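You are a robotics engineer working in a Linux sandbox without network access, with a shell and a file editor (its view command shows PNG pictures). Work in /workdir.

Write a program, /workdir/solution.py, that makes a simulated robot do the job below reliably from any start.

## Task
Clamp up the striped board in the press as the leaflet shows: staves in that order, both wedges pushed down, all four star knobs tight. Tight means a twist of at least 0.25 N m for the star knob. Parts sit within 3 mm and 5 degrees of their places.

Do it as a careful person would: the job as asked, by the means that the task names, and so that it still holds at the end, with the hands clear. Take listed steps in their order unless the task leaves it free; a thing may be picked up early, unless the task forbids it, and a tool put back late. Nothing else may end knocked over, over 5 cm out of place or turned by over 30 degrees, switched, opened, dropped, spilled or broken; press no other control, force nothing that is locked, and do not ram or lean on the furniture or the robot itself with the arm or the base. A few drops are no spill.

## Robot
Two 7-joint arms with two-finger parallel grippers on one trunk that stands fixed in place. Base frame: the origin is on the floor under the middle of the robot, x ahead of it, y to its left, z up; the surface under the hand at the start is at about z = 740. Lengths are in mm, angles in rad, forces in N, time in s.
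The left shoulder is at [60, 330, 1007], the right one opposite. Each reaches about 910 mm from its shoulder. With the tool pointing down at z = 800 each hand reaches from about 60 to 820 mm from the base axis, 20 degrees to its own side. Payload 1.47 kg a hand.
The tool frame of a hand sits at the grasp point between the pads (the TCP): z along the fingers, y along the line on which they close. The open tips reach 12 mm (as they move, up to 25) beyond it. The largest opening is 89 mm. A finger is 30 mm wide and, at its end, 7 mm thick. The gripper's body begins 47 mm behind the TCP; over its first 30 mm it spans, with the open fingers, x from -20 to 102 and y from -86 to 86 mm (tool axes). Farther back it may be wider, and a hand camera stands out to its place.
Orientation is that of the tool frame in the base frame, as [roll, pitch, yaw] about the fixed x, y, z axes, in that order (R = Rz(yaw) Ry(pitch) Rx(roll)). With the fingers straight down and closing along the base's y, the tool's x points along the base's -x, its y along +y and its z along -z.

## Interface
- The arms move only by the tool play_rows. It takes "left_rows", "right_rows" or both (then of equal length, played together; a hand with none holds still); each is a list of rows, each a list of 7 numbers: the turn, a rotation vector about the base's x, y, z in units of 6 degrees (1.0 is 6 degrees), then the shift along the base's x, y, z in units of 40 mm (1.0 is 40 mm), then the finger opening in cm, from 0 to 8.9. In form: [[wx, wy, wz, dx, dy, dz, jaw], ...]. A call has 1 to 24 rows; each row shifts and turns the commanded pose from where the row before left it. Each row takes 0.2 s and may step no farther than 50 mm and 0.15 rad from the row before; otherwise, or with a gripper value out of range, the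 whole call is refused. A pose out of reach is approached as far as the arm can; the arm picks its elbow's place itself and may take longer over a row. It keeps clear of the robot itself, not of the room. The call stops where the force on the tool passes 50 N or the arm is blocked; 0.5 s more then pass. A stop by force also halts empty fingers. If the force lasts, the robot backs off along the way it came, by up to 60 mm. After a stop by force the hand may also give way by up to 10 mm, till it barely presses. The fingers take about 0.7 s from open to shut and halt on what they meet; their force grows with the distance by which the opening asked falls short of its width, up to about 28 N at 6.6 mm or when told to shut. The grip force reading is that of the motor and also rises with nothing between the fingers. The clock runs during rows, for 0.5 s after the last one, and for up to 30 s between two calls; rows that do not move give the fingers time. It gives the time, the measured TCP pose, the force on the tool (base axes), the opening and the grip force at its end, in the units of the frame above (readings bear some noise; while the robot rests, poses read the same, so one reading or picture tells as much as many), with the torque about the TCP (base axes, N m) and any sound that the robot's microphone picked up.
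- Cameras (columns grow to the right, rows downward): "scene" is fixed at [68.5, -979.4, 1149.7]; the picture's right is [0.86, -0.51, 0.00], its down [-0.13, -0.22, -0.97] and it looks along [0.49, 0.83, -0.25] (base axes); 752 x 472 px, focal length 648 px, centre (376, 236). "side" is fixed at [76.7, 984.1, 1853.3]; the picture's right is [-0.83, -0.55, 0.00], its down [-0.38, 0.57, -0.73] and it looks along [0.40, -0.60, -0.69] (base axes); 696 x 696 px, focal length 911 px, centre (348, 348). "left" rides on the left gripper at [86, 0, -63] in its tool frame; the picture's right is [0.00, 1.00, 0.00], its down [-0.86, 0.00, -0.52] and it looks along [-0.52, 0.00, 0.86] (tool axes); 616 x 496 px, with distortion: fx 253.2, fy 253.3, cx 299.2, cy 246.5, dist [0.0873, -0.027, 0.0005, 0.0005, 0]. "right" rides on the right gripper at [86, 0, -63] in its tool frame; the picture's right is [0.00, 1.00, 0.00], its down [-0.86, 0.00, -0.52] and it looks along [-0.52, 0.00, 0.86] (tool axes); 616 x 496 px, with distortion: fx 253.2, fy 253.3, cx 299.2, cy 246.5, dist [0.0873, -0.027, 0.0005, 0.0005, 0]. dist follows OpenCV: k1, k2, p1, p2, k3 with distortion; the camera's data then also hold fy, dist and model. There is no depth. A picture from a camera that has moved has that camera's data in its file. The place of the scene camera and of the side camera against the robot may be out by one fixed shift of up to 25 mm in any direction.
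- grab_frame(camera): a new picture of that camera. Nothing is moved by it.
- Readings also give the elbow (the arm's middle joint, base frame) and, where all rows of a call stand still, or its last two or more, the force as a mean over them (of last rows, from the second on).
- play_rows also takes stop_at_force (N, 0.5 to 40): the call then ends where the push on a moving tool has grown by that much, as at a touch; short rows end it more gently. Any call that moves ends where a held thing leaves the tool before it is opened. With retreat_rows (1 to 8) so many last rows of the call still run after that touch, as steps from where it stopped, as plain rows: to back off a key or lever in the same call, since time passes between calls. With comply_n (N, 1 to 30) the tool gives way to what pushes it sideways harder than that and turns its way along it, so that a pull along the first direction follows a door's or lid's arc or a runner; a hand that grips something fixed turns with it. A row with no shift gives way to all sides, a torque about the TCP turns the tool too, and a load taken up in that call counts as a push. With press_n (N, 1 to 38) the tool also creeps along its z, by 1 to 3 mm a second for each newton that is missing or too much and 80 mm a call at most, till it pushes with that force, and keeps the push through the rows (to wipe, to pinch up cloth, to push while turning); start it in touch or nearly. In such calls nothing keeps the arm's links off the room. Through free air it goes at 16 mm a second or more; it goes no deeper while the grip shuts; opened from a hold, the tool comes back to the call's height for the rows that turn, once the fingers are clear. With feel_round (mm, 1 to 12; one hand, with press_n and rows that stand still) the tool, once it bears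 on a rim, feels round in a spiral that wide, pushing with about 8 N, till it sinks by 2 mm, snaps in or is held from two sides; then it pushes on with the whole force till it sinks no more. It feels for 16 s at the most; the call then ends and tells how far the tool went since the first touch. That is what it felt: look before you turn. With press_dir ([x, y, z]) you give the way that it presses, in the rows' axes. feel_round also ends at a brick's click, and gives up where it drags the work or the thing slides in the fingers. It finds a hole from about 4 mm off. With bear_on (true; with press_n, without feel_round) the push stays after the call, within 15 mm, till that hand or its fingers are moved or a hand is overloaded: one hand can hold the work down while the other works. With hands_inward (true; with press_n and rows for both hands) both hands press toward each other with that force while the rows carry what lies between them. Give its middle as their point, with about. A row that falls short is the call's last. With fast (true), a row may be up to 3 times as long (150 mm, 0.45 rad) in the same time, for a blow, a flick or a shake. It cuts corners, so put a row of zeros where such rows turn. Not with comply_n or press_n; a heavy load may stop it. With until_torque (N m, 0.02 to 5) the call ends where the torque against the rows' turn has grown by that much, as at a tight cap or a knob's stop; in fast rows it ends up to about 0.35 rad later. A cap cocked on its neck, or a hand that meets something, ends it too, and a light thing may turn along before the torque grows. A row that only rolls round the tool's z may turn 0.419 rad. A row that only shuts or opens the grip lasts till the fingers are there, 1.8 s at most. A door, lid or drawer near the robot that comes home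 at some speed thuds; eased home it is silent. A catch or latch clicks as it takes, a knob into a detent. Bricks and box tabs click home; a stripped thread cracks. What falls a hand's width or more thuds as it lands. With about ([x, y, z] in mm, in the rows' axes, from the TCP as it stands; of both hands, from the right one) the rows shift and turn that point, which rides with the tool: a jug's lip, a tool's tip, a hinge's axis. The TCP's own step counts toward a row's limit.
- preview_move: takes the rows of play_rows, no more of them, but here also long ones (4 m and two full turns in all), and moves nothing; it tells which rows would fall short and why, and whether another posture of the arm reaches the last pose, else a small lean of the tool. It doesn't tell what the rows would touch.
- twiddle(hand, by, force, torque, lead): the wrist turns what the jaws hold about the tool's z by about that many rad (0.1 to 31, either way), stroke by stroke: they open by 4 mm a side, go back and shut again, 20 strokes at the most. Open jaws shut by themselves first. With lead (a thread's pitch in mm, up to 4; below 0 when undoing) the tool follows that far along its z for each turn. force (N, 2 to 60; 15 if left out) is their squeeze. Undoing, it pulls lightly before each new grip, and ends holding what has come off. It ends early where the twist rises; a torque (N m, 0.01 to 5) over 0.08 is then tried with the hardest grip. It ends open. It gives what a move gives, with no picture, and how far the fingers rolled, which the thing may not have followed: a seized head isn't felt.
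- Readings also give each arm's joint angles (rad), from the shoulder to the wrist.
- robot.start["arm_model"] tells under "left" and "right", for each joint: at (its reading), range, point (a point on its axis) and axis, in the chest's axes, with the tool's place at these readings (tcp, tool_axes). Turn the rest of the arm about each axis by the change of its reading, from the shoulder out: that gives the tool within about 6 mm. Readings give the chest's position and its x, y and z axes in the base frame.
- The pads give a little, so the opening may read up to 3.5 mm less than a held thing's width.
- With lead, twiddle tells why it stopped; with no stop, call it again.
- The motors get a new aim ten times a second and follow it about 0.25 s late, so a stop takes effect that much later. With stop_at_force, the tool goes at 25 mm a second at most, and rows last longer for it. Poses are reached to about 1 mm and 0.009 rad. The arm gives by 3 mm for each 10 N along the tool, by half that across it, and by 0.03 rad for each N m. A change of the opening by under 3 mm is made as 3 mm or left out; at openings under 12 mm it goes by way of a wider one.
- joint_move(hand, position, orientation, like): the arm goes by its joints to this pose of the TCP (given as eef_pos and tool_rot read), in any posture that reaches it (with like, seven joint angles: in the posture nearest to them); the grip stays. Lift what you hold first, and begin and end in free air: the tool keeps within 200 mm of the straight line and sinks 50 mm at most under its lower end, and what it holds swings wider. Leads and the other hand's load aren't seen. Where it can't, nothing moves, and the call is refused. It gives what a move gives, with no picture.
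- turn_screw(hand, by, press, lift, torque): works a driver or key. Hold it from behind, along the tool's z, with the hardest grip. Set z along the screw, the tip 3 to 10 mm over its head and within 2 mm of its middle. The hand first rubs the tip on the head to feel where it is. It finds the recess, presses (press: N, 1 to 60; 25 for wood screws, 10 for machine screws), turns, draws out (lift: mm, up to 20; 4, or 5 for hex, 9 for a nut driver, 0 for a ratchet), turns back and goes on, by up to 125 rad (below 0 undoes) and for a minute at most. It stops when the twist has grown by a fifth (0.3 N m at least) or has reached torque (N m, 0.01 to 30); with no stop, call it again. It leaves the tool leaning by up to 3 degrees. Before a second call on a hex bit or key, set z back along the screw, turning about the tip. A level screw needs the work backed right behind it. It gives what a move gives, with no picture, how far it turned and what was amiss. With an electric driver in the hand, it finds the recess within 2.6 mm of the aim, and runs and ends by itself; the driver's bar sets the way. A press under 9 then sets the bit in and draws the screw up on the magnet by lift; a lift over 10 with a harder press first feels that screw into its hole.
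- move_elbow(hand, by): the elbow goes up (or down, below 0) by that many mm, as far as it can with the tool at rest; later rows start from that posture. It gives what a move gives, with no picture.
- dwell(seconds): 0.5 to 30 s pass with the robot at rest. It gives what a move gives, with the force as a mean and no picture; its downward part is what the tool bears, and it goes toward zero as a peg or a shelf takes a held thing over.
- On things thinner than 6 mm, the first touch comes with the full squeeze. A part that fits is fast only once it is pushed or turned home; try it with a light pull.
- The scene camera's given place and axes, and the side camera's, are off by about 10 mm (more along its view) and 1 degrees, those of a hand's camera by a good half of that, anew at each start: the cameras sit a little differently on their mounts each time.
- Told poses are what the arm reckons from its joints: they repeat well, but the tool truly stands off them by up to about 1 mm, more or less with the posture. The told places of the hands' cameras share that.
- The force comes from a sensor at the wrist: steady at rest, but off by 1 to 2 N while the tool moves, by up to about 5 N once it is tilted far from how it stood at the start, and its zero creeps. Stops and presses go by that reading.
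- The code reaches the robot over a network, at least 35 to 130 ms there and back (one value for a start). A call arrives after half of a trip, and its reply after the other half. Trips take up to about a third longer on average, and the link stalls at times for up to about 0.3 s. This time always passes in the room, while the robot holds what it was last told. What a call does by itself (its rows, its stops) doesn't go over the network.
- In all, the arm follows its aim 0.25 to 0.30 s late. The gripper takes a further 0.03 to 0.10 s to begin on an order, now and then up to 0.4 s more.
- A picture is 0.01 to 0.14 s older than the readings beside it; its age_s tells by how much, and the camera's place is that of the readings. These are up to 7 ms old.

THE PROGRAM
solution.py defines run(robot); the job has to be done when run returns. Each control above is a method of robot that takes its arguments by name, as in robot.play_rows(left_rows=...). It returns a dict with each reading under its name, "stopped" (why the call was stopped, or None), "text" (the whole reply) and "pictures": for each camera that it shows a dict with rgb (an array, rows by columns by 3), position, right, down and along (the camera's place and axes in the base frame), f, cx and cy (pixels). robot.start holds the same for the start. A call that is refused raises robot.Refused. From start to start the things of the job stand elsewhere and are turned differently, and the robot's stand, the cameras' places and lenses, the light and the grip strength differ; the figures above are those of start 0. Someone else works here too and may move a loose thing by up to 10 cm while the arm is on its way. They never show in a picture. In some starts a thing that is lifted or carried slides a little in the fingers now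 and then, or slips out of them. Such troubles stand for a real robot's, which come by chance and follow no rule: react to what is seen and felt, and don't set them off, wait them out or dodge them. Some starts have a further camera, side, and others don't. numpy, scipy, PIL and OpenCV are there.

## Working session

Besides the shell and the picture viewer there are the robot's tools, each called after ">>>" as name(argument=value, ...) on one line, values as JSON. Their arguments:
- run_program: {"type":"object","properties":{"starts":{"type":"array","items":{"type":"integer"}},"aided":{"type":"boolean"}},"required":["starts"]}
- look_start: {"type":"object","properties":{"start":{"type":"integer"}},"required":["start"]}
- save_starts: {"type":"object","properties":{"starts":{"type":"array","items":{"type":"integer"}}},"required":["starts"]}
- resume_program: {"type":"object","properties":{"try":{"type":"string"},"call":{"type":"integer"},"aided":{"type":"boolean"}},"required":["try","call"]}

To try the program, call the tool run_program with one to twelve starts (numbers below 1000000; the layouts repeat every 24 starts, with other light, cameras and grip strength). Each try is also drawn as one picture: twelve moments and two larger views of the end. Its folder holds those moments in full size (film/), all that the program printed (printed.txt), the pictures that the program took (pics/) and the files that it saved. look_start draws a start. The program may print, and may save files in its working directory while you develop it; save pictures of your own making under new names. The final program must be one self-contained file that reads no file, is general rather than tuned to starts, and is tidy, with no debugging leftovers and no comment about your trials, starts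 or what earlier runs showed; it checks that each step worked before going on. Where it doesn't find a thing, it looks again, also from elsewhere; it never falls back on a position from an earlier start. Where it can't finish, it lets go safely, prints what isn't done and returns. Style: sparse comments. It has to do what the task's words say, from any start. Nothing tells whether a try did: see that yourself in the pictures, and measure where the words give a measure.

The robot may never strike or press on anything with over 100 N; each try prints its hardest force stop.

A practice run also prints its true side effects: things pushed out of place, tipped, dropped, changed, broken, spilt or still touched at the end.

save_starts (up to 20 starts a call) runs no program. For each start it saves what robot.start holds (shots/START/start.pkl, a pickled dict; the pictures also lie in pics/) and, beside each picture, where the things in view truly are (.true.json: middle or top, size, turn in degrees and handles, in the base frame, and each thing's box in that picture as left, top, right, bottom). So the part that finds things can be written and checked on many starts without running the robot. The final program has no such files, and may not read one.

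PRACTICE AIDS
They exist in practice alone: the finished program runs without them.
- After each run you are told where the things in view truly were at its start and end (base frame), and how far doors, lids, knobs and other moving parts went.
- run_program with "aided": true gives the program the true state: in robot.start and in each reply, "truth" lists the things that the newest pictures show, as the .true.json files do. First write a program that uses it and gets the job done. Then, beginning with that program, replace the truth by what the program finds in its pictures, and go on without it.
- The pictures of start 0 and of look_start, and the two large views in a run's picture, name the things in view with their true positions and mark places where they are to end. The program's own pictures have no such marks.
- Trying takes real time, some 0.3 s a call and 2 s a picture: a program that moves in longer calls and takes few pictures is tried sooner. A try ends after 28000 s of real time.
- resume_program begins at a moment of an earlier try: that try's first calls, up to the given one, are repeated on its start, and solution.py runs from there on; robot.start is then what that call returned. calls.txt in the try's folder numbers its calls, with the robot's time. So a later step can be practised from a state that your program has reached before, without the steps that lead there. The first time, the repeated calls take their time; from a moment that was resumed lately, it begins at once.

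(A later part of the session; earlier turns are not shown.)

```bash
cd /workdir; cat src/b_vis.py
```

```text
from a_geo import *
# ---------------------------------------------------------------- pictures

CAMERA = flat(86, 0, -63, pi / 2) @ turned(-rad(31.05), 0, 0)  # in the tool frame
CELL = 2.5
GRID_X, GRID_Y = np.meshgrid(np.arange(200, 1120, CELL), np.arange(-720, 860, CELL), indexing="ij")


class Eye:
    """What is known of one hand camera: how it sits on its mount, and the table's hue in its pictures."""

    def __init__(self):
        self.mount, self.doubt, self.grey = CAMERA, 14, None


class View:
    def __init__(self, picture, eye, tool, gap):
        self.eye, self.tool, self.gap = eye, tool, gap
        self.image = cv2.GaussianBlur(picture["rgb"].astype(np.float32), (0, 0), 0.7)
        self.focal = np.array([picture["f"], picture.get("fy", picture["f"])])
        self.centre = np.array([picture["cx"], picture["cy"]])
        self.lens = np.array(picture.get("dist", np.zeros(5)))
        self.refresh()

    def refresh(self):
        self.pose = self.tool @ self.eye.mount
        self.maps, self.layers = {}, None
        fingers = self.outline(hand_shape(self.gap).corners, inv(self.eye.mount))
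        size = 2 * self.eye.doubt + 1
        self.free = 1 - cv2.dilate(fingers, np.ones((size, size), np.uint8))

    def pixels(self, X):
        """Points in the camera's frame to pixels."""
        z = np.maximum(X[..., 2], 1e-3)
        x, y = X[..., 0] / z, X[..., 1] / z
        r = np.minimum(x * x + y * y, 3.0)
        k1, k2, p1, p2, k3 = self.lens
        gain = 1 + r * (k1 + r * (k2 + r * k3))
        bent = np.stack([x * gain + 2 * p1 * x * y + p2 * (r + 2 * x * x),
                         y * gain + p1 * (r + 2 * y * y) + 2 * p2 * x * y], -1)
        return np.clip(bent * self.focal + self.centre, -5000, 5000)

    def outline(self, bodies, to_camera):
        mask = np.zeros(self.image.shape[:2], np.uint8)
        for corners in bodies:
            X = apply(to_camera, corners)
            if X[:, 2].min() > 5:
                cv2.fillConvexPoly(mask, cv2.convexHull(np.round(self.pixels(X) * 16).astype(np.int32)), 1, shift=4)
        return mask

    def from_above(self, layer, z):
        """A layer of the picture on the grid, as if all that it shows lay at the height z."""
        if z not in self.maps:
            X = apply(inv(self.pose), np.stack([GRID_X, GRID_Y, np.full(GRID_X.shape, z)], -1))
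            uv = self.pixels(X).astype(np.float32)
            uv[np.hypot(X[..., 0], X[..., 1]) > 1.65 * X[..., 2]] = -99
            self.maps[z] = cv2.convertMaps(uv, None, cv2.CV_16SC2)
        return cv2.remap(layer, *self.maps[z], cv2.INTER_LINEAR)

    def colour(self, name):
        """How well each pixel matches a colour, judged against the grey of the table."""
        if self.layers is None:
            logs = np.log(np.maximum(self.image, 0) + 6)
            tone = np.dstack([logs[..., 0] - logs[..., 1], logs[..., 2] - logs[..., 1], logs.max(2)])
            seen = self.from_above(self.free * np.float32(1), TABLE) > 0.99
            seen &= (GRID_X > 300) & (GRID_X < 850) & (abs(GRID_Y - 80) < 480)
            tones = self.from_above(tone, TABLE)[seen]
            if self.eye.grey is None:
                self.eye.grey = np.median(tones, 0)
            like = tones[abs(tones - self.eye.grey)[:, :2].max(1) < 0.04]
            grey = np.median(like, 0) if len(like) > 300 else self.eye.grey
            self.layers = dict(tone=np.moveaxis(tone - grey.astype(np.float32), 2, 0))
        if name not in self.layers:
            self.layers[name] = (COLOURS[name](*self.layers["tone"]) * self.free).astype(np.float32)
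        return self.layers[name]


COLOURS = {  # from log red/green, log blue/green and log brightness
    "padauk": lambda r, b, v: ramp(r, 0.3, 0.45),
    "walnut": lambda r, b, v: ramp(r, 0.06, 0.14) * ramp(r, 0.45, 0.33) * ramp(b, -0.5, -0.35) * ramp(v, 0.2, 0.08),
    "ash": lambda r, b, v: ramp(v, 0.08, 0.25) * ramp(r, 0.16, 0.1) * ramp(r, -0.15, -0.08) * ramp(b, -0.3, -0.2),
    "bar": lambda r, b, v: ramp(b - r, 0.2, 0.45),
    "wedge": lambda r, b, v: ramp(b + r, -0.25, -0.45) * ramp(r, 0.45, 0.3),
    "knob": lambda r, b, v: ramp(v, -0.05, -0.35) * ramp(abs(r - b), 0.3, 0.18),
    "pine": lambda r, b, v: ramp(r - b, 0.1, 0.25) * ramp(v, 0.03, 0.2) * ramp(r, 0.35, 0.25) * ramp(b, -0.6, -0.45),
    "paper": lambda r, b, v: ramp(v, 0.08, 0.22) * ramp(abs(r - b), 0.2, 0.1),
    "table": lambda r, b, v: ramp(np.hypot(r, b), 0.1, 0.06) * ramp(v, 0.25, 0.15) * ramp(v, -0.6, -0.4),
}


def hidden(solids, eye, X):
    out = np.zeros(len(X), bool)
    for normals, offsets in solids:
        speed = (X - eye) @ normals.T
        with np.errstate(divide="ignore", invalid="ignore"):
            t = (offsets - 0.3 - normals @ eye) / speed
        out |= np.where(speed < 0, t, 0).max(1).clip(0) < np.where(speed > 0, t, 1).min(1)
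    return out


def edge_points(shape, view, to_camera, others):
    """Points along the shape's visible edges: (point, pixel, direction in the picture, weight)."""
    eye = inv(to_camera)[:3, 3]
    a, along = shape.ends[:, 0], shape.ends[:, 1] - shape.ends[:, 0]
    ray = eye - a - along / 2
    distance = norm(ray, axis=1)
    ray /= distance[:, None]
    facing = np.einsum("eij,ej->ei", shape.normals, ray)
    sharp = (shape.normals[:, 0] * shape.normals[:, 1]).sum(1) < 0.7
    shown = np.where(sharp, facing.max(1) > 0.05, facing.prod(1) < 0)
    span = norm(np.cross(along, ray), axis=1) * view.focal[0] / distance / 5
    count = np.where(shown, np.clip(np.round(span), 1, 60), 0).astype(int)
    e = np.repeat(np.arange(len(count)), count)
    t = (np.arange(len(e)) - np.repeat(np.cumsum(count) - count, count) + 0.5) / count[e]
    X = a[e] + along[e] * t[:, None]
    seen = apply(to_camera, X)
    uv = view.pixels(seen)
    size = np.array(view.free.shape[::-1])
    cell = np.clip(uv, 0, size - 1).astype(int)
    ok = (uv > 4).all(1) & (uv < size - 5).all(1) & ((view.free[cell[:, 1], cell[:, 0]] > 0) | (shape is PADS))
    ok &= (seen[:, 2] > 20) & (np.hypot(seen[:, 0], seen[:, 1]) < 1.65 * seen[:, 2])
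    ok[ok] = ~hidden(shape.solids, eye, X[ok])
    for thing in others:
        local = inv(thing.pose) @ view.pose
        ok[ok] = ~hidden(thing.kind.shape.solids, local[:3, 3], apply(local, seen[ok]))
    e, X, uv = e[ok], X[ok], uv[ok]
    tangent = view.pixels(apply(to_camera, X + 0.1 * along[e] / norm(along[e], axis=1)[:, None])) - uv
    tangent /= norm(tangent, axis=1)[:, None] + 1e-9
    return X, uv, tangent, np.minimum(span[e] / count[e], 1) * shape.weights[e]


def nearest_edges(view, uv, tangent, reach):
    """Looks across each edge point for the picture's edge: (direction, offset, strength from 0 to 1)."""
    across = np.c_[-tangent[:, 1], tangent[:, 0]]
    steps = np.arange(-reach - 1.5, reach + 1.6, 0.5)
    profile = 0
    for side in (-1.5, 0, 1.5):
        line = ((uv + side * tangent)[:, None] + steps[:, None] * across[:, None]).astype(np.float32)
        profile = profile + cv2.remap(view.image, line, None, cv2.INTER_CUBIC, borderMode=cv2.BORDER_REPLICATE) / 3
    slope, steps = norm(profile[:, 2:] - profile[:, :-2], axis=2), steps[2:-2]
    before, here, after = slope[:, :-2], slope[:, 1:-1], slope[:, 2:]
    merit = ((here >= before) & (here > after)) * np.minimum(here, 25) * np.exp(-0.5 * (steps / (0.6 * reach)) ** 2)
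    best = np.arange(len(uv)), merit.argmax(1)
    found = merit[best] > 0
    bend = np.minimum(before[best] - 2 * here[best] + after[best], -1e-6)
    offset = steps[best[1]] + found * 0.25 * (before[best] - after[best]) / bend
    return across, offset, found * ramp(here[best], 3, 12)


def fit_edges(shapes, views, to_cameras, sigma, reaches, others=(), seeds=None):
    """Finds the parameters x, about 0 within sigma, for which to_cameras(x) lays each shape on its view's edges.

    Returns x, the share of the visible edges that the pictures bear out, and how much edge is visible.
    """
    sigma = np.array(sigma, float)
    x, axes = np.zeros(len(sigma)), np.eye(len(sigma))[sigma > 0]
    stiffness = 1 / sigma[sigma > 0] ** 2
    for reach in reaches:
        matches = []
        for i, (shape, view, C) in enumerate(zip(shapes, views, seeds or to_cameras(x))):
            X, uv, tangent, weight = edge_points(shape, view, C, others)
            if len(X):
                across, offset, strength = nearest_edges(view, uv, tangent, reach)
                matches.append((i, X, across, uv + across * offset[:, None], weight, strength))
        if not matches:
            return x, 0.0, 0.0

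        def misses(y):
            C = to_cameras(y)
            return np.concatenate([((views[i].pixels(apply(C[i], X)) - goal) * across).sum(1)
                                   for i, X, across, goal, _, _ in matches])

        weight, strength = (np.concatenate([m[k] for m in matches]) for k in (4, 5))
        miss = misses(x)
        slope = np.array([(misses(x + 0.01 * axis) - miss) / 0.01 for axis in axes]).T
        left = np.zeros(len(miss)) if seeds else miss
        for _ in range(6):
            w = weight * strength / (1 + (left / max(0.5, reach / 4)) ** 2) ** 2
            step = -np.linalg.solve((slope.T * w) @ slope + np.diag(stiffness), (slope.T * w) @ miss + stiffness * (axes @ x))
            left = miss + slope @ step
        x, seeds = x + step @ axes, None
    return x, float((weight * ramp(strength, 0, 0.4) * ramp(abs(left), 1.5, 0.7)).sum() / weight.sum()), float(weight.sum())


ON_TABLE = (15, 15, 0, 0, 0, 20)


def refit(kind, pose, views, others=(), sigma=ON_TABLE, reaches=(8, 6, 4, 3, 2), axes=np.eye(3)):
    """Returns the fitted pose, its support from 0 to 1, and how much edge is visible. Sigma is along the axes."""
    centre = frame(axes, pose[:3, 3])
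    rest, cameras = inv(centre) @ pose, [inv(view.pose) @ centre for view in views]
    x, support, amount = fit_edges([kind.shape] * len(views), views, lambda x: [C @ nudge(x) @ rest for C in cameras],
                                   sigma, reaches, others)
    return centre @ nudge(x) @ rest, support, amount


def colour_map(views, name, z):
    """The colour on the grid as the views agree on it, and where any of them sees."""
    total, weight = 0, 0
    for view in views:
        x, y, height = view.pose[:3, 3] - (0, 0, z)
        near = (height ** 2 / ((GRID_X - x) ** 2 + (GRID_Y - y) ** 2 + height ** 2)) ** 2
        total = total + near * view.from_above(view.colour(name), z)
        weight = weight + near * view.from_above(view.free * np.float32(1), z)
    return (total / np.maximum(weight, 1e-6)).astype(np.float32), (weight > 0.02).astype(np.float32)


def footprint(kind, pose, grow=0):
    """The grid cells that a thing covers."""
    mask = np.zeros(GRID_X.shape, np.uint8)
    xy = (apply(pose, kind.corners)[:, :2] - (GRID_X[0, 0], GRID_Y[0, 0])) / CELL
    cv2.fillConvexPoly(mask, cv2.convexHull(np.round(xy[:, ::-1]).astype(np.int32)), 1)
    size = 2 * int(abs(grow) / CELL) + 1
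    return (cv2.dilate if grow > 0 else cv2.erode)(mask, cv2.getStructuringElement(cv2.MORPH_ELLIPSE, (size, size))) > 0


def stencil(patches, yaw):
    """A filter from rectangles (x0, x1, y0, y1, weight), turned about the origin; later ones cover earlier ones."""
    n = int(max(np.hypot(max(map(abs, p[:2])), max(map(abs, p[2:4]))) for p in patches) / CELL) + 1
    gx, gy = np.mgrid[-n:n + 1, -n:n + 1] * CELL
    x, y = gx * np.cos(yaw) + gy * np.sin(yaw), gy * np.cos(yaw) - gx * np.sin(yaw)
    out = np.zeros(x.shape, np.float32)
    for x0, x1, y0, y1, weight in patches:
        out[(x >= x0) & (x <= x1) & (y >= y0) & (y <= y1)] = weight
    return np.maximum(out, 0) / np.maximum(out, 0).sum() - np.minimum(out, 0) / min(np.minimum(out, 0).sum(), -1) * 0.7


def matches(layer, patches, yaws, count, least, apart):
    """The best places (x, y, yaw) for a stencil on a layer of the grid."""
    best, turn = np.full(layer.shape, -1, np.float32), np.zeros(layer.shape)
    for yaw in yaws:
        score = cv2.filter2D(layer, -1, stencil(patches, yaw), borderType=cv2.BORDER_CONSTANT)
        turn[score > best] = yaw
        best = np.maximum(best, score)
    places = []
    while len(places) < count and best.max() > least:
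        cell = np.unravel_index(best.argmax(), best.shape)
        x, y, yaw = GRID_X[cell], GRID_Y[cell], turn[cell]
        places.append((x, y, yaw))
        dx, dy = GRID_X - x, GRID_Y - y
        best[(abs(dx * np.cos(yaw) + dy * np.sin(yaw)) < apart[0]) & (abs(dy * np.cos(yaw) - dx * np.sin(yaw)) < apart[1])] = -1
    return places


PRESS_STENCIL = [(-220, 44, -149, 149, -1), (0, 30, -135, 135, 1), (-142, 0, -135, -112, 1), (-142, 0, 112, 135, 1),
                 (-204, -164, -62, -22, 1), (-204, -164, 22, 62, 1)]


def find_press(views, near=None):
    layer, _ = colour_map(views, "pine", TABLE + 33)
    yaws = rad(np.arange(-40, 41, 5))
    if near is not None:
        layer, yaws = layer * footprint(PRESS, near, 45), [heading(near[:3, 0])]
    fits = [refit(PRESS, flat(x, y, TABLE, yaw), views, sigma=(15, 15, 6, 1, 1, 5), reaches=(10, 8, 6, 4, 3, 2))
            for x, y, yaw in matches(layer, PRESS_STENCIL, yaws, 3 if near is None else 1, 0.1, (20, 20))]
    pose, support, _ = max(fits, key=lambda fit: fit[1], default=(None, 0, 0))
    return pose if support > 0.4 else None


def calibrate(views, seen):
    """Fits the press and both camera mounts together. Seen holds the press's pose as each view shows it."""
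    eyes = list(dict.fromkeys(view.eye for view in views))
    press = flat(*np.mean(seen, 0)[:2, 3], TABLE, heading(np.mean(seen, 0)[:3, 0]))
    seeds = [inv(view.pose) @ pose for view, pose in zip(views, seen)]

    def to_cameras(x):
        from_tool = {eye: inv(eye.mount @ nudge(x[6 + 6 * i:])) for i, eye in enumerate(eyes)}
        return ([from_tool[view.eye] @ inv(view.tool) @ press @ nudge(x) for view in views]
                + [from_tool[view.eye] for view in views])

    sigma = (30, 30, 0, 0, 0, 10) + (6, 6, 6, 1, 1, 1) * len(eyes)
    for shapes in ([PRESS.shape], [PRESS.shape, PADS]):
        shapes = [shape for shape in shapes for _ in views]
        x, support, _ = fit_edges(shapes, views * 2, to_cameras, sigma, (4, 5, 4, 3, 2), seeds=seeds)
        press, seeds = press @ nudge(x), None
        for i, eye in enumerate(eyes):
            eye.mount, eye.doubt = eye.mount @ nudge(x[6 + 6 * i:]), 3
    return press, support


def find_table(views, press):
    """The grid cells of the table top."""
    grey = (colour_map(views, "table", TABLE)[0] > 0.5) | footprint(PRESS, press, 10)
    grey = cv2.morphologyEx(grey.astype(np.uint8), cv2.MORPH_OPEN, np.ones((5, 5), np.uint8))
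    labels = cv2.connectedComponents(grey)[1]
    top = labels == np.median(labels[footprint(PRESS, press)])
    mask = np.zeros_like(grey)
    return cv2.fillConvexPoly(mask, cv2.convexHull(cv2.findNonZero(top.astype(np.uint8))), 1) > 0


def find_leaflet(views, press):
    layer = colour_map(views, "paper", TABLE)[0] * (GRID_X > press[0, 3] + 40)
    places = matches(layer, [(-20, 40, -240, 240, -1), (0, 40, -210, 210, 1)], rad(np.arange(-30, 31, 2)), 4, 0.1, (15, 30))
    fits = [refit(LEAFLET, flat(x, y, TABLE, yaw), views, sigma=(15, 30, 0, 0, 0, 5), reaches=(14, 10, 8, 6, 4, 3, 2))
            for x, y, yaw in places]
    pose, support, _ = max(fits, key=lambda fit: fit[1], default=(None, 0, 0))
    return pose if support > 0.4 else None


def colour_match(kind, pose, views, others):
    """How much of the thing's outline has its colour, less how much of that colour lies just outside."""
    inside, outside = [np.zeros(0)], [np.zeros(0)]
    for view in views:
        to_camera = inv(view.pose)
        body = view.outline([kind.corners], to_camera @ pose)
        if body.any():
            rim = cv2.dilate(body, np.ones((9, 9), np.uint8)) > cv2.dilate(body, np.ones((3, 3), np.uint8))
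            clear = view.free > 0
            for thing in others:
                if thing.kind is kind:
                    rim &= view.outline([kind.corners], to_camera @ thing.pose) == 0
            colour = view.colour("pine" if kind is HOLDER else kind.name)
            inside.append(colour[(body > 0) & clear])
            outside.append(colour[rim & clear])
    inside, outside = np.concatenate(inside), np.concatenate(outside)
    return inside.sum() / max(len(inside), 20) - outside.sum() / max(len(outside), 20)


def judge(kind, guesses, views, others, **options):
    """Fits each guess and returns the best: (merit from 0 to 1, pose)."""
    best = (0.0, guesses[0])
    for guess in guesses:
        pose, support, amount = refit(kind, guess, views, others, **options)
        if amount > 6 and support > 0.3:
            merit = 0.6 * support + 0.4 * colour_match(kind, pose, views, others)
            best = max(best, (merit, pose), key=lambda pair: pair[0])
    return best


def showing(views, point, count=3):
    """The views that show a point best."""
    def worth(view):
        X = apply(inv(view.pose), point)
        u, v = view.pixels(X).astype(int)
        height, width = view.free.shape
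        return X[2] / (X @ X) if X[2] > 0 and 10 < u < width - 10 and 10 < v < height - 10 and view.free[v, u] else 0

    return [view for view in sorted(views, key=worth, reverse=True)[:count] if worth(view)]


def find_parts(kind, views, area, others, count):
    """Up to count things of a kind within an area of the grid, the surest first."""
    length, width, height = 2 * kind.half
    holders = [thing for thing in others if thing.kind is HOLDER] if kind is KNOB else []
    long = length > 100
    patches = [(-length / 2 - 10, length / 2 + 10, -width / 2 - 10, width / 2 + 10, -1),
               (-length / 2, length / 2, -width / 2, width / 2, 1)]
    layer = colour_map(views, "pine" if kind is HOLDER else kind.name, TABLE + (36 if holders or kind is WEDGE else 20))[0]
    places = matches(layer * area, patches, rad(np.arange(0, 180, 4)) if long else [0], count + 2, 0.12,
                     (length * 0.75, width * 0.75))
    found = []
    for x, y, yaw in places:
        yaws = [yaw] if long else rad(np.arange(0, 360, 30) if kind is WEDGE else (0, 20, 40))
        rise = 20 * any((abs(apply(inv(holder.pose), (x, y, TABLE))[:2]) < HOLDER.half[:2]).all() for holder in holders)
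        guesses = [flat(x, y, rise, a) @ kind.rests[0] for a in yaws]
        found.append(judge(kind, guesses, showing(views, (x, y, TABLE + height)), others))
    things = []
    for merit, pose in sorted(found, key=lambda pair: -pair[0]):
        if merit > 0.45 and all((abs(apply(inv(t.pose), pose[:3, 3]))[:2] > 1.6 * kind.half[:2]).any() for t in things):
            things.append(Thing(kind, pose))
            note('found', kind.name, merit, pose)
    return things[:count]
```

```bash
cd /workdir; cat src/c_arm.py src/d_plan.py
```

```text
from b_vis import *
# ---------------------------------------------------------------- arms

DOWN = np.diag([1.0, -1, -1, 1])


class Trouble(Exception):
    """A step did not go as it should."""


def tool_pose(x, y, z, yaw=0.0, tilt=0.0):
    """Fingers down, camera towards yaw; a tilt points the fingers that way too and raises the camera."""
    return flat(x, y, z, yaw) @ turned(0, -tilt, 0) @ DOWN


def yaw_and_swing(T):
    """Splits tool poses into a yaw and a turn about a level axis that leans the tool."""
    z = T[..., :3, 2]
    lean = np.arccos(np.clip(-z[..., 2], -1, 1)) / np.maximum(np.hypot(z[..., 0], z[..., 1]), 1e-9)
    yaw = np.arctan2(T[..., 1, 0] + T[..., 0, 1], T[..., 0, 0] - T[..., 1, 1])
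    return yaw, np.stack([z[..., 1] * lean, -z[..., 0] * lean], -1)


class Arm:
    STRETCH, TWIST = 640, rad(138)  # limits: wrist from the shoulder, yaw from the arm's bearing

    def __init__(self, robot, side, readings):
        self.robot, self.side, self.readings, self.eye = robot, side, readings, Eye()
        self.sign = 1 if side == "left" else -1
        self.shoulder = np.array(robot.start["chest position"]) + robot.start["arm_model"][side]["point"][0]
        self.opening = 89.0
        self.sync()

    def read(self, name):
        return np.array(self.readings[f"{self.side}_{name}"], float)

    @property
    def pose(self):
        return frame(Rotation.from_euler("xyz", self.read("tool_rot")).as_matrix(), self.read("eef_pos"))

    @property
    def gap(self):
        return float(self.read("finger_gap"))

    def bearing(self, T):
        return heading(T[..., :3, 3] - self.shoulder)

    def twist(self, T):
        return wrap(yaw_and_swing(T)[0] - self.bearing(T))

    def stretch(self, T):
        offset, z = T[..., :3, 3] - self.shoulder, T[..., :3, 2]
        along = (offset * z).sum(-1)
        return np.hypot(along - 246.8, norm(offset - along[..., None] * z, axis=-1) - 76)

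    def reaches(self, T):
        near = norm((T[..., :3, 3] - 246.8 * T[..., :3, 2] - self.shoulder)[..., :2], axis=-1) < 235
        return (self.stretch(T) < self.STRETCH) & (abs(self.twist(T)) < self.TWIST) & ~near & (T[..., 2, 2] < -0.45)

    def within_reach(self, T):
        """The pose, drawn in towards the shoulder as far as it has to be."""
        T = T.copy()
        while self.stretch(T) > self.STRETCH + 2 and norm(T[:2, 3] - self.shoulder[:2]) > 300:
            T[:2, 3] -= 0.004 * (T[:2, 3] - self.shoulder[:2])
        return T

    def coordinates(self, T, twist=0.0):
        """Position, yaw and swing; the yaw is unwound to suit the wrist joint."""
        yaw, swing = yaw_and_swing(T)
        middle = self.bearing(T) + twist
        return np.r_[T[:3, 3], middle + wrap(yaw - middle), swing]

    @staticmethod
    def pose_at(q):
        return frame(rotv((q[4], q[5], 0)), q[:3]) @ flat(0, 0, 0, q[3]) @ DOWN

    def sync(self):
        self.aim = self.coordinates(self.pose, self.sign * self.read("joint angles")[6])

    def steps(self, start, poses, stride=40, turn=0.13):
        """Coordinates from start on through the poses."""
        path = [start]
        for T in poses:
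            a, b = path[-1], self.coordinates(T)
            n = int(np.ceil(max(norm((b - a)[:3]) / stride, norm((b - a)[3:]) / turn, 1e-3)))
            path += [a + (b - a) * k / n for k in range(1, n + 1)]
        return path

    def go(self, *poses, opening=None, stride=40, turn=0.13, pause=0, **options):
        """Moves through the poses. Returns why it was stopped, or None."""
        self.opening = self.opening if opening is None else float(np.clip(opening, 0, 89))
        path = self.steps(self.aim, poses, stride, turn)
        path += [path[-1]] * pause
        turns = [self.pose_at(q)[:3, :3] for q in path]
        rows = [[*logv(R1 @ R0.T) / rad(6), *(q1 - q0)[:3] / 40, self.opening / 10]
                for q0, q1, R0, R1 in zip(path, path[1:], turns, turns[1:])]
        for i in range(0, len(rows), 24):
            self.readings.update(self.robot.play_rows(**{f"{self.side}_rows": rows[i:i + 24]}, **options))
            if self.readings["stopped"]:
                break
        self.aim = path[-1]
        if self.readings["stopped"] or "press_n" in options or norm(self.aim[:3] - self.pose[:3, 3]) > 15:
            self.sync()
        return self.readings["stopped"]

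    def settle(self, T):
        """Goes to a pose and corrects for where the arm really stands. Returns the correction."""
        error = np.zeros(6)
        for gain in (0.8, 0.6, 0.5, 0):
            if self.go(self.corrected(T, error), stride=12):
                raise Trouble("the hand was stopped on its way")
            miss = np.r_[T[:3, 3] - self.pose[:3, 3], 100 * logv(T[:3, :3] @ self.pose[:3, :3].T)]
            if norm(miss[:2]) < 0.55 and abs(miss[2]) < 0.9 and abs(miss[5]) < 0.5:
                break
            error += gain * miss
        note("settle", miss, error)
        return error

    @staticmethod
    def corrected(T, error):
        return frame(rotv(error[3:] / 100) @ T[:3, :3], T[:3, 3] + error[:3])

    def rise(self, height, **options):
        return self.go(self.within_reach(flat(0, 0, height) @ self.pose_at(self.aim)), stride=18, **options)

    def grip(self, opening):
        self.go(opening=opening, pause=1)

    def look(self):
        self.go(pause=1)
        return View(self.robot.grab_frame(camera=self.side)["pictures"][self.side], self.eye, self.pose, self.gap)
from c_arm import *
# ---------------------------------------------------------------- planning

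def clearance(poses, shape, things):
    """For each pose of the shape, its least distance from the things and the table, up to 20 mm."""
    boxes = np.asarray(poses)[:, None] @ shape.box_poses
    turns, centres, halves = boxes[..., :3, :3], boxes[..., :3, 3], shape.box_halves
    least = np.minimum((centres[..., 2] - (abs(turns[..., 2, :]) * halves).sum(-1)).min(1) - TABLE, 20)
    for thing in things:
        for box, half in zip(thing.pose @ thing.kind.shape.box_poses, thing.kind.shape.box_halves):
            offset = (centres - box[:3, 3]) @ box[:3, :3]
            extent = (abs(box[:3, :3].T @ turns) @ halves[..., None])[..., 0]
            n, m = np.nonzero((abs(offset) - half - extent).max(-1) < 20)
            if len(n):
                own = np.swapaxes(box[:3, :3].T @ turns[n, m], 1, 2)
                crossed = np.cross(own[:, :, None], np.eye(3)).reshape(-1, 9, 3)
                crossed /= norm(crossed, axis=2, keepdims=True) + 1e-6
                axes = np.concatenate([np.broadcast_to(np.eye(3), own.shape), own, crossed], 1)
                gaps = (abs(axes @ offset[n, m][..., None]) - abs(axes @ np.swapaxes(own, 1, 2)) @ halves[m][..., None])[..., 0]
                np.minimum.at(least, n, (gaps - abs(axes) @ half).max(1))
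    return least


TILTS = rad(np.array([0, 4, 8, 12, 16, 20, 25, 30, 35, 40, 45, 50, 55]))
PAD_X, PAD_BACK = (a.ravel() for a in np.meshgrid(np.linspace(-15, 15, 16), np.linspace(0, 40, 21)))


def grasp(kind, up, closing, tilt, depth, offset=0.0):
    """A tool pose in the thing's frame, with the pads' lowest corner at a depth under the thing's top."""
    ahead = np.cross(up, closing)
    z = np.sin(tilt) * ahead - np.cos(tilt) * up
    pad_z = finger_reach(grip_width(kind, closing)) - PAD_BACK
    low, forward = pad_z * np.cos(tilt) - PAD_X * np.sin(tilt), pad_z * np.sin(tilt) + PAD_X * np.cos(tilt)
    under = low - low.max() + depth
    middle = forward[(under >= 0) & (under <= 12)].mean()
    origin = up * (abs(up) @ kind.half - depth + low.max()) + ahead * (offset - middle)
    return frame(np.array([np.cross(closing, z), closing, z]).T, origin)


def grip_width(kind, closing):
    return 38.0 if kind is KNOB else 2 * abs(closing) @ kind.half


def grasps(kind, pose, square=True):
    """Grasps of a thing as it lies: (tool poses in its frame, widths, costs). Unless square, a wedge is taken any way."""
    axis = np.argmax(abs(pose[2, :3]))
    up = np.eye(3)[axis] * np.sign(pose[2, axis])
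    if kind is KNOB or (kind is WEDGE and not square):
        closings = circle(0, 0, 0, 1, 36)
    else:
        closings = [sign * np.eye(3)[1 if axis != 1 else 2] for sign in (-1, 1)]
    long = kind.half[0] > 50
    depths = {10: 1.5, 14: 0.5, 18: 0} if long else {18: 0} if kind is KNOB else {22: 0}
    poses, widths, costs = [], [], []
    for closing in closings:
        for tilt in TILTS:
            for depth, depth_cost in depths.items():
                for offset in (-70, -50, -25, 0, 8, 16, 24, 40, 60) if long else (0,):
                    G = grasp(kind, up, closing, tilt, depth + 4 * np.sin(tilt) * long * (depth < 18), offset)
                    cost = 7 * tilt + depth_cost + 0.05 * abs(offset)
                    if long:
                        end = apply(inv(G @ CAMERA), np.cross(up, closing) * kind.half[0] + up * 11)
                        cost += 5 * ramp(-end[1] / max(end[2], 1), 0.72, 0.9)
                    if kind is WEDGE:
                        cost += 3 * abs(closing[0] * closing[1])
                    poses.append(G), widths.append(grip_width(kind, closing)), costs.append(cost)
    return np.array(poses), np.array(widths), np.array(costs)


def strain(arm, tools):
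    """The cost of working at these tool poses, for being near the arm's limits."""
    cost = 0.12 * np.maximum(arm.stretch(tools) - 615, 0) + 3 * np.maximum(abs(arm.twist(tools)) - 2, 0)
    return np.where(arm.reaches(tools), cost, np.inf)


def crowding(tools, opening, things):
    room = clearance(tools, hand_shape(opening), things)
    return np.where(room > 1.2, 2 * np.maximum(3.5 - room, 0), np.inf)


class Picks:
    """The ways in which an arm can take hold of a thing, each with the opening to come down with."""

    def __init__(self, arm, thing, others, square=True):
        self.arm, self.thing, self.others = arm, thing, others
        poses, widths, costs = grasps(thing.kind, thing.pose, square)
        costs = costs + strain(arm, thing.pose @ poses)
        ok = np.isfinite(costs)
        poses, widths, costs = poses[ok], widths[ok], costs[ok]
        extra, openings = np.full(len(costs), np.inf), np.zeros(len(costs))
        for width in set(np.ceil(widths / 2) * 2):
            for play, play_cost in ((20, 0), (12, 0.7), (7, 2.5)):
                i = np.flatnonzero((np.ceil(widths / 2) * 2 == width) & (extra > play_cost))
                if len(i):
                    cost = crowding(thing.pose @ poses[i], width + play, others) + play_cost
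                    better = cost < extra[i]
                    extra[i[better]], openings[i[better]] = cost[better], width + play
        ok = np.isfinite(extra)
        self.poses, self.widths, self.openings, self.costs = poses[ok], widths[ok], openings[ok], (costs + extra)[ok]

    def plan(self, goals):
        """The cheapest pick that also sets the thing on one of the goals, which are (pose, cost), or None."""
        best = best_put(self.arm, self.thing.kind, self.poses, self.widths, self.costs, goals, self.others)
        if best:
            cost, i, goal = best
            return Plan(self.arm, self.thing, cost, self.poses[i], self.widths[i], self.openings[i], goals)


def best_put(arm, kind, holds, widths, costs, goals, others):
    """Of the holds (tool poses in the thing's frame) and the goals, the best pair: (cost, hold's index, thing's pose)."""
    if not len(holds):
        return None
    poses = np.array([pose @ twin for pose, _ in goals for twin in kind.twins])
    tools = poses[:, None] @ holds
    total = np.repeat([cost for _, cost in goals], len(kind.twins))[:, None] + costs + strain(arm, tools)
    if kind is KNOB:
        total -= 0.3 * arm.twist(tools)
    order = np.argsort(total, axis=None)[:min(np.isfinite(total).sum(), 2400)]
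    best = None
    for start in range(0, len(order), 150):
        g, i = np.unravel_index(order[start:start + 150], total.shape)
        if best and best[0] <= total[g[0], i[0]]:
            break
        cost = total[g, i] + crowding(tools[g, i], widths[i].max() + 3, others)
        k = cost.argmin()
        if cost[k] < (best[0] if best else np.inf):
            best = cost[k], i[k], poses[g[k]]
    return best


class Plan:
    def __init__(self, arm, thing, cost, hold, width, opening, goals):
        self.arm, self.thing, self.cost, self.hold, self.width, self.opening, self.goals = arm, thing, cost, hold, width, opening, goals
        self.final = True

    @property
    def tool(self):
        return self.thing.pose @ self.hold
```

```bash
cd /workdir; cat src/e_job.py
```

```text
from d_plan import *
# ---------------------------------------------------------------- the job

def difference(A, B):
    """How far apart two poses are: (mm, rad)."""
    return norm(A[:3, 3] - B[:3, 3]), norm(logv(A[:3, :3] @ B[:3, :3].T))


def raised(T, height):
    return flat(0, 0, height) @ T


class Job:
    def __init__(self, robot):
        self.readings = dict(robot.start)
        self.left, self.right = self.arms = [Arm(robot, side, self.readings) for side in ("left", "right")]
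        self.things, self.press, self.table = [], None, None
        self.active, self.held, self.hold, self.width = None, None, None, 0.0
        self.packed = 0.0  # width of the staves that lie against the fence

    def others(self, *things):
        return [thing for thing in self.things if thing not in things and thing is not self.held]

    def spare(self, kind):
        return [thing for thing in self.things if thing.kind is kind and thing.loose]

    # ------------------------------------------------------------ moving

    def use(self, arm):
        if self.active not in (None, arm):
            self.park(self.active)
        self.active = arm

    def park(self, arm):
        self.travel(arm, tool_pose(340, arm.shoulder[1] + 230 * arm.sign, TABLE + 240), 89)

    def travel(self, arm, goal, opening=None):
        """Goes up, across and down to the goal, as low as is clear."""
        self.use(arm) if arm is not self.active and self.active is None else None
        start, others = arm.pose_at(arm.aim), self.others()
        hands = [hand_shape(gap) for gap in {arm.gap, arm.gap if opening is None else opening}]
        lowest = max(start[2, 3], goal[2, 3])
        for z, draw_in in [(z, d) for z in np.arange(lowest, max(lowest, TABLE + 270) + 1, 14) for d in (0, 0.15, 0.3)]:
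            a, b = (arm.within_reach(raised(T, z - T[2, 3])) for T in (start, goal))
            inner = [frame(T[:3, :3], T[:3, 3] + draw_in * (arm.shoulder - T[:3, 3]) * (1, 1, 0)) for T in (a, b)]
            via = [a, *inner, b] if draw_in else [a, b]
            path = np.array([arm.pose_at(q) for q in arm.steps(arm.coordinates(a), via[1:], 15, 0.1)])
            room = min(clearance(path, hand, others).min() for hand in hands)
            if self.held:
                room = min(room, clearance(path @ inv(self.hold), self.held.kind.shape, others).min())
            if room > 12:
                break
        else:
            raise Trouble("no clear way for the hand")
        note("travel", arm.side, z, draw_in, goal)
        if z - start[2, 3] > 5 and start[2, 3] < TABLE + 130:
            self.move(arm, via.pop(0), stride=30)
        self.move(arm, *via, goal, opening=opening)
        if difference(arm.pose, goal)[0] > 8:
            raise Trouble("the hand fell short")

    def move(self, arm, *poses, **options):
        stopped = arm.go(*poses, **options)
        self.check_hold(arm)
        if stopped:
            raise Trouble(f"the hand was stopped: {stopped}")

    def check_hold(self, arm):
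        if self.held:
            self.held.pose = arm.pose @ inv(self.hold)
            if arm.gap < self.width - 5:
                name, self.things = self.held.kind.name, self.others()
                self.held = None
                raise Trouble(f"the {name} slipped out")

    # ------------------------------------------------------------ looking

    def look_from(self, arm, x, y, height, yaw=0, tilt=30):
        self.use(arm)
        self.travel(arm, arm.within_reach(tool_pose(x, y, TABLE + height, rad(yaw), rad(tilt))), 89)
        return arm.look()

    def overview(self, arm):
        stands = [(400, 420, 15), (720, 440, 30), (590, 130, 30)] if arm is self.left else [(400, -350, 15), (720, -330, 30), (450, 0, 20)]
        return [self.look_from(arm, x, y, 250, 0, tilt) for x, y, tilt in stands]

    def survey(self):
        """Finds the press, calibrates both hand cameras on it and finds the parts."""
        views, close, seen = [], [], []
        for arm in self.arms:
            own = self.overview(arm)
            press = find_press(own)
            for x, y in ((620, 250), (620, -150), (480, 100)):
                if press is None:
                    own.append(self.look_from(arm, x, y, 270))
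                    press = find_press(own)
            if press is None:
                raise Trouble("the press was not found")
            x, y, _ = apply(press, (-120, 0, 0))
            for yaw in (-80, 80):
                own.append(self.look_from(arm, x, y + 15 * (arm.sign - 1), 160, yaw, 15))
            for view in own[2:]:
                pose = find_press([view], press)
                if pose is not None:
                    close.append(view), seen.append(pose)
            views += own
        if min(sum(view.eye is arm.eye for view in close) for arm in self.arms) < 2:
            raise Trouble("the press was not seen well enough")
        pose, support = calibrate(close, seen)
        note("press", pose, support, *[inv(CAMERA) @ arm.eye.mount for arm in self.arms])
        for view in views:
            view.refresh()
        self.press = Thing(PRESS, pose)
        self.things, self.table = [self.press], find_table(views, pose)
        leaflet = find_leaflet(views, pose)
        if leaflet is not None:
            self.things.append(Thing(LEAFLET, leaflet))
        self.find_missing(views)

    def open_area(self, kind):
        """Where on the grid a thing of this kind may lie."""
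        area = self.table.copy()
        for thing in self.things:
            if thing.kind is not HOLDER or kind is not KNOB:
                area &= ~footprint(thing.kind, thing.pose)
        return area

    def find_missing(self, views):
        for kind, count in {HOLDER: 1, **STOCK}.items():
            count -= sum(thing.kind is kind for thing in self.things)
            if count:
                self.things += find_parts(kind, views, self.open_area(kind), self.others(), count)

    def update(self, view, near):
        """Measures the loose things near a point anew, and looks for those that are no longer where they were."""
        gone = []
        for thing in self.others():
            if thing.loose and norm((thing.at - near)[:2]) < 90 + thing.kind.half[0] and showing([view], thing.at):
                guesses = [thing.pose] + [thing.pose @ flat(0, 0, 0, pi)] * (thing.kind is WEDGE)
                merit, pose = judge(thing.kind, guesses, [view], self.others(thing))
                note("update", thing.kind.name, merit, pose, pose[:3, 3] - thing.at)
                if merit > 0.5:
                    thing.pose = pose
                else:
                    gone.append(thing)
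        if gone:
            self.things = self.others(*gone)
            self.find_missing([view])
        note("view", view, self)

    def search(self, kind):
        """Looks over the whole table until a spare thing of the kind is known."""
        views = []
        for arm in sorted(self.arms, key=lambda arm: arm is not self.active):
            views += self.overview(arm)
            self.find_missing(views)
            if self.spare(kind):
                return
        raise Trouble(f"no {kind.name} was found")

    # ------------------------------------------------------------ choosing

    def spots(self, thing):
        """Free places on the table to set a thing down, the handiest first."""
        free = self.table.copy()
        for other in self.others(thing):
            free &= ~footprint(other.kind, other.pose)
        room = cv2.distanceTransform(free.astype(np.uint8), cv2.DIST_L2, 5) * CELL
        half, spots = thing.kind.half, []
        along = np.linspace(-1, 1, 9) * max(half[0] - half[1], 0)
        for x in range(340, 700, 30):
            for y in range(-420, 540, 30):
                for yaw in rad(np.arange(0, 1 if thing.kind is KNOB else 360 if thing.kind is WEDGE else 180, 30)):
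                    i = ((x + along * np.cos(yaw) - GRID_X[0, 0]) / CELL).astype(int)
                    j = ((y + along * np.sin(yaw) - GRID_Y[0, 0]) / CELL).astype(int)
                    margin = room[i, j].min() - half[1]
                    if margin > 20:
                        cost = np.hypot(x - 450, y - self.press.at[1] / 2) / 100 + max(55 - margin, 0) / 8
                        spots.append((flat(x, y, 0, yaw) @ thing.kind.rests[0], cost + abs(wrap(yaw)) * (thing.kind is WEDGE)))
        return sorted(spots, key=lambda spot: spot[1])

    def direct(self, thing, goals, others):
        plans = [Picks(arm, thing, others).plan(goals) for arm in self.arms]
        for plan in filter(None, plans):
            plan.cost += 0.8 * (plan.arm is not self.active)
        return min(filter(None, plans), key=lambda plan: plan.cost, default=None)

    def by_way_of_table(self, thing, goals):
        """A plan that sets the thing down where it can be taken straight to its goal."""
        others = self.others(thing)
        for square in (True, False)[:1 + (thing.kind is WEDGE)]:
            picks = [p for p in (Picks(arm, thing, others, square) for arm in self.arms) if len(p.costs)]
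            plans = []
            for spot in self.spots(thing)[:80] if picks else ():
                plan = min(filter(None, (p.plan([spot]) for p in picks)), key=lambda plan: plan.cost, default=None)
                onward = plan and self.direct(Thing(thing.kind, spot[0]), goals, others)
                if onward:
                    plan.cost, plan.final = plan.cost + onward.cost + 6, False
                    plans.append(plan)
                    if len(plans) == 4:
                        break
            if plans:
                return min(plans, key=lambda plan: plan.cost)

    def choose(self, things, goals):
        def preference(plan):
            return plan.cost - plan.thing.at[0] / 120

        plans = [plan for plan in (self.direct(thing, goals, self.others(thing)) for thing in things) if plan]
        if min([plan.cost for plan in plans], default=np.inf) > 13:
            plans += [plan for plan in (self.by_way_of_table(thing, goals) for thing in things) if plan]
        return min(plans, key=preference, default=None)

    # ------------------------------------------------------------ handling

    def stand_off(self, arm, tool):
        """Where the camera has a good look at what the tool is about to touch."""
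        return arm.within_reach(raised(tool, 62) @ flat(0, 0, -35))

    def take(self, kind, goals):
        """Picks up a thing of the kind so that it can be set on one of the goals. Returns the arm."""
        for _ in range(12):
            if not self.spare(kind):
                self.search(kind)
            plan = self.choose(self.spare(kind), goals)
            if plan is None:
                self.drag(min(self.spare(kind), key=lambda thing: thing.at[0]))
                continue
            arm, thing = plan.arm, plan.thing
            note("plan", arm.side, kind.name, plan.final, plan.cost, thing.pose, plan.tool, plan.opening, plan.goals[0][0])
            self.use(arm)
            self.travel(arm, self.stand_off(arm, plan.tool), 89)
            before = thing.pose
            self.update(arm.look(), thing.at)
            shift, turn = difference(before, thing.pose)
            if thing not in self.things or shift > 8 or (turn > 0.3 and kind is not KNOB):
                continue
            tool = plan.tool if kind is not KNOB else frame(p=thing.at - before[:3, 3]) @ before @ plan.hold
            if clearance([tool], hand_shape(plan.opening), self.others(thing))[0] < 0.8 or arm.stretch(tool) > arm.STRETCH + 3:
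                continue
            self.pick(plan, tool)
            if plan.final:
                return arm
            self.set_down(arm, plan.goals)
        raise Trouble(f"no {kind.name} could be picked up")

    def pick(self, plan, tool):
        arm, thing = plan.arm, plan.thing
        arm.go(arm.within_reach(raised(tool, 50)), opening=plan.opening)
        error = arm.settle(raised(tool, 34))
        if arm.go(arm.corrected(tool, error), stride=5, stop_at_force=7):
            arm.rise(60)
            raise Trouble(f"the fingers met something on the way to the {thing.kind.name}")
        arm.grip(0)
        note("gap", arm.gap, plan.width)
        if not plan.width - 4 < arm.gap < plan.width + 2.5 + 6 * (thing.kind is WEDGE and not plan.final) and not (thing.kind is WEDGE and not plan.final and arm.gap > 20):
            arm.grip(max(plan.opening, arm.gap + 6))
            arm.rise(60)
            raise Trouble(f"the fingers did not close on the {thing.kind.name}")
        slip = inv(tool) @ arm.pose
        slip = nudge((slip[0, 3], 0, slip[2, 3], 0, 100 * logv(slip[:3, :3])[1], 0))
        self.held, self.hold, self.width = thing, inv(thing.pose) @ tool @ slip, arm.gap
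        self.move(arm, arm.within_reach(raised(arm.pose_at(arm.aim), 30)), stride=10)

    def measure_hold(self, view):
        """Sees how the held thing sits in the fingers."""
        kind, axes = self.held.kind, view.tool[:3, :3]
        pose = view.tool @ inv(self.hold)
        sigma = (4, 0.5, 4, 0.5, 8, 0.5)
        guesses = [pose @ flat(0, 0, 0, yaw) for yaw in rad(np.array((0, 15, 30, 45)))] if kind is KNOB else [pose]
        merit, fitted = judge(kind, guesses, [view], [], sigma=sigma, axes=axes, reaches=(14, 10, 7, 5, 3, 2))
        note("hold", merit, inv(view.tool) @ fitted @ inv(pose) @ view.tool, axes.T @ (fitted - pose)[:3, 3])
        if merit > 0.4:
            self.held.pose, self.hold = fitted, inv(fitted) @ view.tool

    def line_up(self, arm, goals, height):
        """Holds the thing a little above a goal and measures it against the press. Returns its pose at the goal."""
        for _ in range(4):
            best = best_put(arm, self.held.kind, self.hold[None], np.array([self.width]), np.zeros(1), goals, self.others())
            if best is None:
                raise Trouble(f"the {self.held.kind.name} cannot be set in its place as it is held")
            goal = best[2]
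            hover = arm.within_reach(raised(goal @ self.hold, height))
            self.travel(arm, hover)
            view = arm.look()
            before = self.hold
            self.measure_hold(view)
            press, support, amount = refit(PRESS, self.press.pose, [view], self.others(self.press) + [self.held],
                                           sigma=(1, 1, 0, 0, 0, 0.4), reaches=(6, 4, 3, 2))
            note("local press", support, amount, inv(self.press.pose) @ press)
            note("view", view, self)
            if self.held.kind is KNOB:
                goal = goal @ flat(0, 0, 0, heading((before @ inv(self.hold))[:3, 0]))
            shift, turn = difference(raised(goal @ self.hold, height), hover)
            if shift < 8 and turn < 0.06:
                near = norm((goal[:3, 3] - apply(press, (-90, 0, 0)))[:2]) < 160
                return press @ inv(self.press.pose) @ goal if near and support > 0.4 and amount > 30 else goal
        raise Trouble(f"the {self.held.kind.name} keeps sliding in the fingers")

    def lower(self, arm, pose, start, force, stride=2.0):
        """Lowers the held thing from a height above the pose onto it. Returns how far above it it stopped."""
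        tool = pose @ self.hold
        error = arm.settle(raised(tool, start))
        arm.go(arm.corrected(tool, error), stride=stride, stop_at_force=force)
        self.check_hold(arm)
        note("lower", arm.pose[:3, 3] - tool[:3, 3])
        return arm.pose[2, 3] - tool[2, 3]

    def release(self, arm, pose, play=5, height=35):
        arm.grip(self.width + play)
        self.held.pose, self.held = pose, None
        arm.rise(height)

    def set_down(self, arm, goals):
        pose = self.line_up(arm, goals, 60)
        self.move(arm, raised(pose @ self.hold, 30))
        self.lower(arm, raised(pose, -0.7), 26, 4, stride=3)
        self.release(arm, pose, 14, 50)

    def drag(self, thing):
        raise Trouble("drag")

    # ------------------------------------------------------------ steps

    def in_press(self, x, y, z, yaw=0.0):
        return self.press.pose @ flat(x, y, z, yaw)

    def lay_stave(self, kind):
        width = 2 * kind.half[1]
        gaps = [gap for gap in (11, 13, 18, 28, 40, 55, 70, 85) if self.packed + gap + width < 159.5]
        goals = [(self.in_press(-self.packed - gap - width / 2, 0, BED + 11, pi / 2), gap / 40) for gap in gaps]
        arm = self.take(kind, goals)
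        stave = self.held
        pose = self.line_up(arm, goals, 36)
        if self.lower(arm, pose, 26, 3) > 3:
            raise Trouble("the stave came down on something")
        self.release(arm, pose, 3.5)
        place = self.in_press(-self.packed - width / 2, 0, BED + 11, pi / 2)
        self.push_home(stave, place)
        self.packed += width
        stave.loose = False

    def push_home(self, stave, place):
        """Pushes a stave along the bed until it lies against the fence or the stave before it."""
        half, others = stave.kind.half[1], self.others(stave)
        x0, x1 = (apply(inv(self.press.pose), T[:3, 3])[0] - half for T in (stave.pose, place))
        choices = []
        for arm in self.arms:
            for opening, opening_cost in ((60, 0), (0, 1.5)):
                for tilt in TILTS[:7]:
                    tip = finger_reach(opening)
                    front, low = tip * np.sin(tilt) + 15 * np.cos(tilt), tip * np.cos(tilt) + 15 * np.sin(tilt)
                    start, end = (self.press.pose @ tool_pose(x - front, 0, BED + 3.5 + low, 0, tilt) for x in (x0 - 5, x1))
                    cost = strain(arm, end) + crowding([start], opening, others)[0] + 6 * tilt + opening_cost + 4 * (arm is not self.active)
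                    choices.append((cost, arm, opening, start, end))
        cost, arm, opening, start, end = min(choices, key=lambda choice: choice[0])
        if not np.isfinite(cost):
            raise Trouble("the stave cannot be pushed home")
        self.use(arm)
        self.travel(arm, raised(start, 34), opening)
        error = arm.settle(raised(start, 30))
        if arm.go(arm.corrected(start, error), stride=5, stop_at_force=5):
            arm.rise(30)
            raise Trouble("the fingers met something behind the stave")
        ahead = self.press.pose[:3, 0]
        near, beyond = (arm.corrected(frame(p=d * ahead) @ end, error) for d in (-4, 5))
        arm.go(near, stride=5, stop_at_force=8) or arm.go(beyond, stride=1, stop_at_force=7)
        short = (end[:3, 3] - arm.pose[:3, 3]) @ ahead
        note("pushed", short, arm.read("contact_force"))
        arm.go(frame(p=-4 * ahead) @ arm.pose)
        stave.pose = frame(p=-max(short, 0) * ahead) @ place
        arm.rise(60)
        view = arm.look()
        merit, pose = judge(stave.kind, [place], [view], others, sigma=(3, 3, 3, 3, 3, 3))
        note("laid", merit, inv(place) @ pose)
        note("view", view, self)

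    def set_wedge(self, slot):
        place = self.in_press(-self.packed - 16, slot, BED + 25)
        goals = [(place, 0)]
        arm = self.take(WEDGE, goals)
        wedge = self.held
        pose = self.line_up(arm, goals, 36)
        for side in (0, 1.2, -1.2, 2.4, -2.4):
            if self.lower(arm, pose @ flat(-2, side, 12), 15, 4, stride=1.5) < 4:
                break
            arm.rise(6)
        else:
            raise Trouble("the wedge did not go into its slot")
        arm.go(raised(pose @ flat(0, side, 0) @ self.hold, -1), stride=1.5, stop_at_force=8)
        note("wedge", arm.pose[:3, 3] - (pose @ self.hold)[:3, 3])
        self.release(arm, place, 12, 40)
        wedge.loose = False
        return wedge

    def press_down(self, wedge):
        choices = []
        for arm in self.arms:
            for tilt in TILTS[:5]:
                low = 24.5 * np.cos(tilt) + 15 * np.sin(tilt)
                back = (15 * np.cos(tilt) - 24.5 * np.sin(tilt) - 3) * (tilt > 0)
                tool = wedge.pose @ tool_pose(3 + back, 0, 25 + low, 0, tilt)
                choices.append((strain(arm, tool) + 30 * tilt + 2 * (arm is not self.active), arm, tool))
        _, arm, tool = min(choices, key=lambda choice: choice[0])
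        self.use(arm)
        self.travel(arm, raised(tool, 25), 0)
        arm.go(raised(tool, -15), stride=2.5, stop_at_force=3)
        note("touch", arm.pose[2, 3] - tool[2, 3], arm.read("contact_force"))
        arm.go(raised(tool, -20), stride=1, stop_at_force=28)
        note("pressed", arm.pose[2, 3] - tool[2, 3], arm.read("contact_force"))
        arm.rise(30)

    def lay_bar(self, y):
        place = self.in_press(BAR_X, y, BED + 33)
        goals = [(place, 0)]
        arm = self.take(BAR, goals)
        bar = self.held
        pose = self.line_up(arm, goals, 50)
        if self.lower(arm, pose, 43, 4) > 3:
            raise Trouble("the bar did not go over the studs")
        self.release(arm, place, 12, 50)
        bar.loose = False

    def arc(self, knob):
        """The longest clockwise stroke round a knob: the arm and its tool poses."""
        yaws, best = rad(np.arange(175, -176, -5)), (-np.inf,)
        for arm in self.arms:
            base = flat(*knob.at, arm.bearing(knob.pose))
            for tilt in TILTS[:8]:
                hold = grasp(KNOB, np.array([0, 0, 1.0]), np.array([0, -1.0, 0]), tilt, 14 + 6 * np.sin(tilt))
                tools = np.array([base @ flat(0, 0, 0, yaw) @ hold for yaw in yaws])
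                ok = arm.reaches(tools) & (clearance(tools, hand_shape(46), self.others(knob)) > 1.5)
                edges = np.flatnonzero(np.diff(np.r_[0, ok, 0])).reshape(-1, 2)
                for a, b in edges:
                    worth = np.log(b - a) - 1.5 * tilt + 0.2 * (arm is self.active)
                    best = max(best, (worth, arm, tools[a:b]), key=lambda choice: choice[0])
        return best[1:]

    def screw_knob(self, x, y):
        start = self.in_press(x, y, STUD_TOP + 11)
        goals = [(start, 0)]
        arm = self.take(KNOB, goals)
        knob = self.held
        pose = self.line_up(arm, goals, 14)
        if self.lower(arm, raised(pose, -9), 14, 4, stride=1) > 6:
            raise Trouble("the knob did not go onto its stud")
        self.release(arm, flat(*pose[:2, 3], knob.at[2]), 10, 0)
        knob.loose = False
        self.tighten(knob)

    def tighten(self, knob):
        arm, tools = self.arc(knob)
        note("arc", arm.side, len(tools), tools[0], tools[-1])
        self.active.rise(45)
        self.use(arm)
        self.travel(arm, raised(tools[0], 40), 50)
        error = arm.settle(raised(tools[0], 30))
        arm.go(arm.corrected(tools[0], error), stride=5, stop_at_force=6)
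        for stroke in range(30):
            path = [arm.corrected(T, error) for T in tools]
            arm.grip(0)
            for i in range(0, len(path), 6):
                stopped = arm.go(*path[i:i + 6], until_torque=0.3)
                if stopped:
                    break
            note("stroke", stroke, i * 5, stopped)
            if stopped:
                for k in range(12):
                    arm.go(flat(*knob.at, -0.05) @ flat(*-knob.at) @ arm.pose_at(arm.aim))
                    if abs(arm.read("wrist_torque")[2]) > 0.5:
                        break
            arm.grip(50)
            if stopped:
                break
            error[2] -= 1.25 * len(path) / 72
            arm.go(*[arm.corrected(T, error) for T in tools[::-4]], arm.corrected(tools[0], error), turn=0.42, fast=True)
        arm.rise(50)
        view = arm.look()
        merit, pose = judge(KNOB, [knob.pose @ flat(0, 0, -7, a) for a in rad(np.array((0, 15, 30, 45)))], [view], self.others(knob), sigma=(3, 3, 5, 0, 0, 20))
        note("knob", merit, inv(self.press.pose) @ pose)
        knob.pose = pose
        note("view", view, self)

    def steps(self):
        yield "find the press and the parts", self.survey
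        for n, name in enumerate(ORDER):
            yield f"lay stave {n + 1} ({name})", lambda name=name: self.lay_stave(STAVES[name])
        for slot in SLOTS:
            yield "set a wedge", lambda slot=slot: self.set_wedge(slot)
        yield "push the wedges down", lambda: [self.press_down(t) for t in self.things * 2 if t.kind is WEDGE]
        for y in BAR_Y:
            yield "lay a bar", lambda y=y: self.lay_bar(y)
        for x, y in ((STUD_X[1], BAR_Y[0]), (STUD_X[0], BAR_Y[0]), (STUD_X[1], BAR_Y[1]), (STUD_X[0], BAR_Y[1])):
            yield "screw on a knob", lambda x=x, y=y: self.screw_knob(x, y)
```

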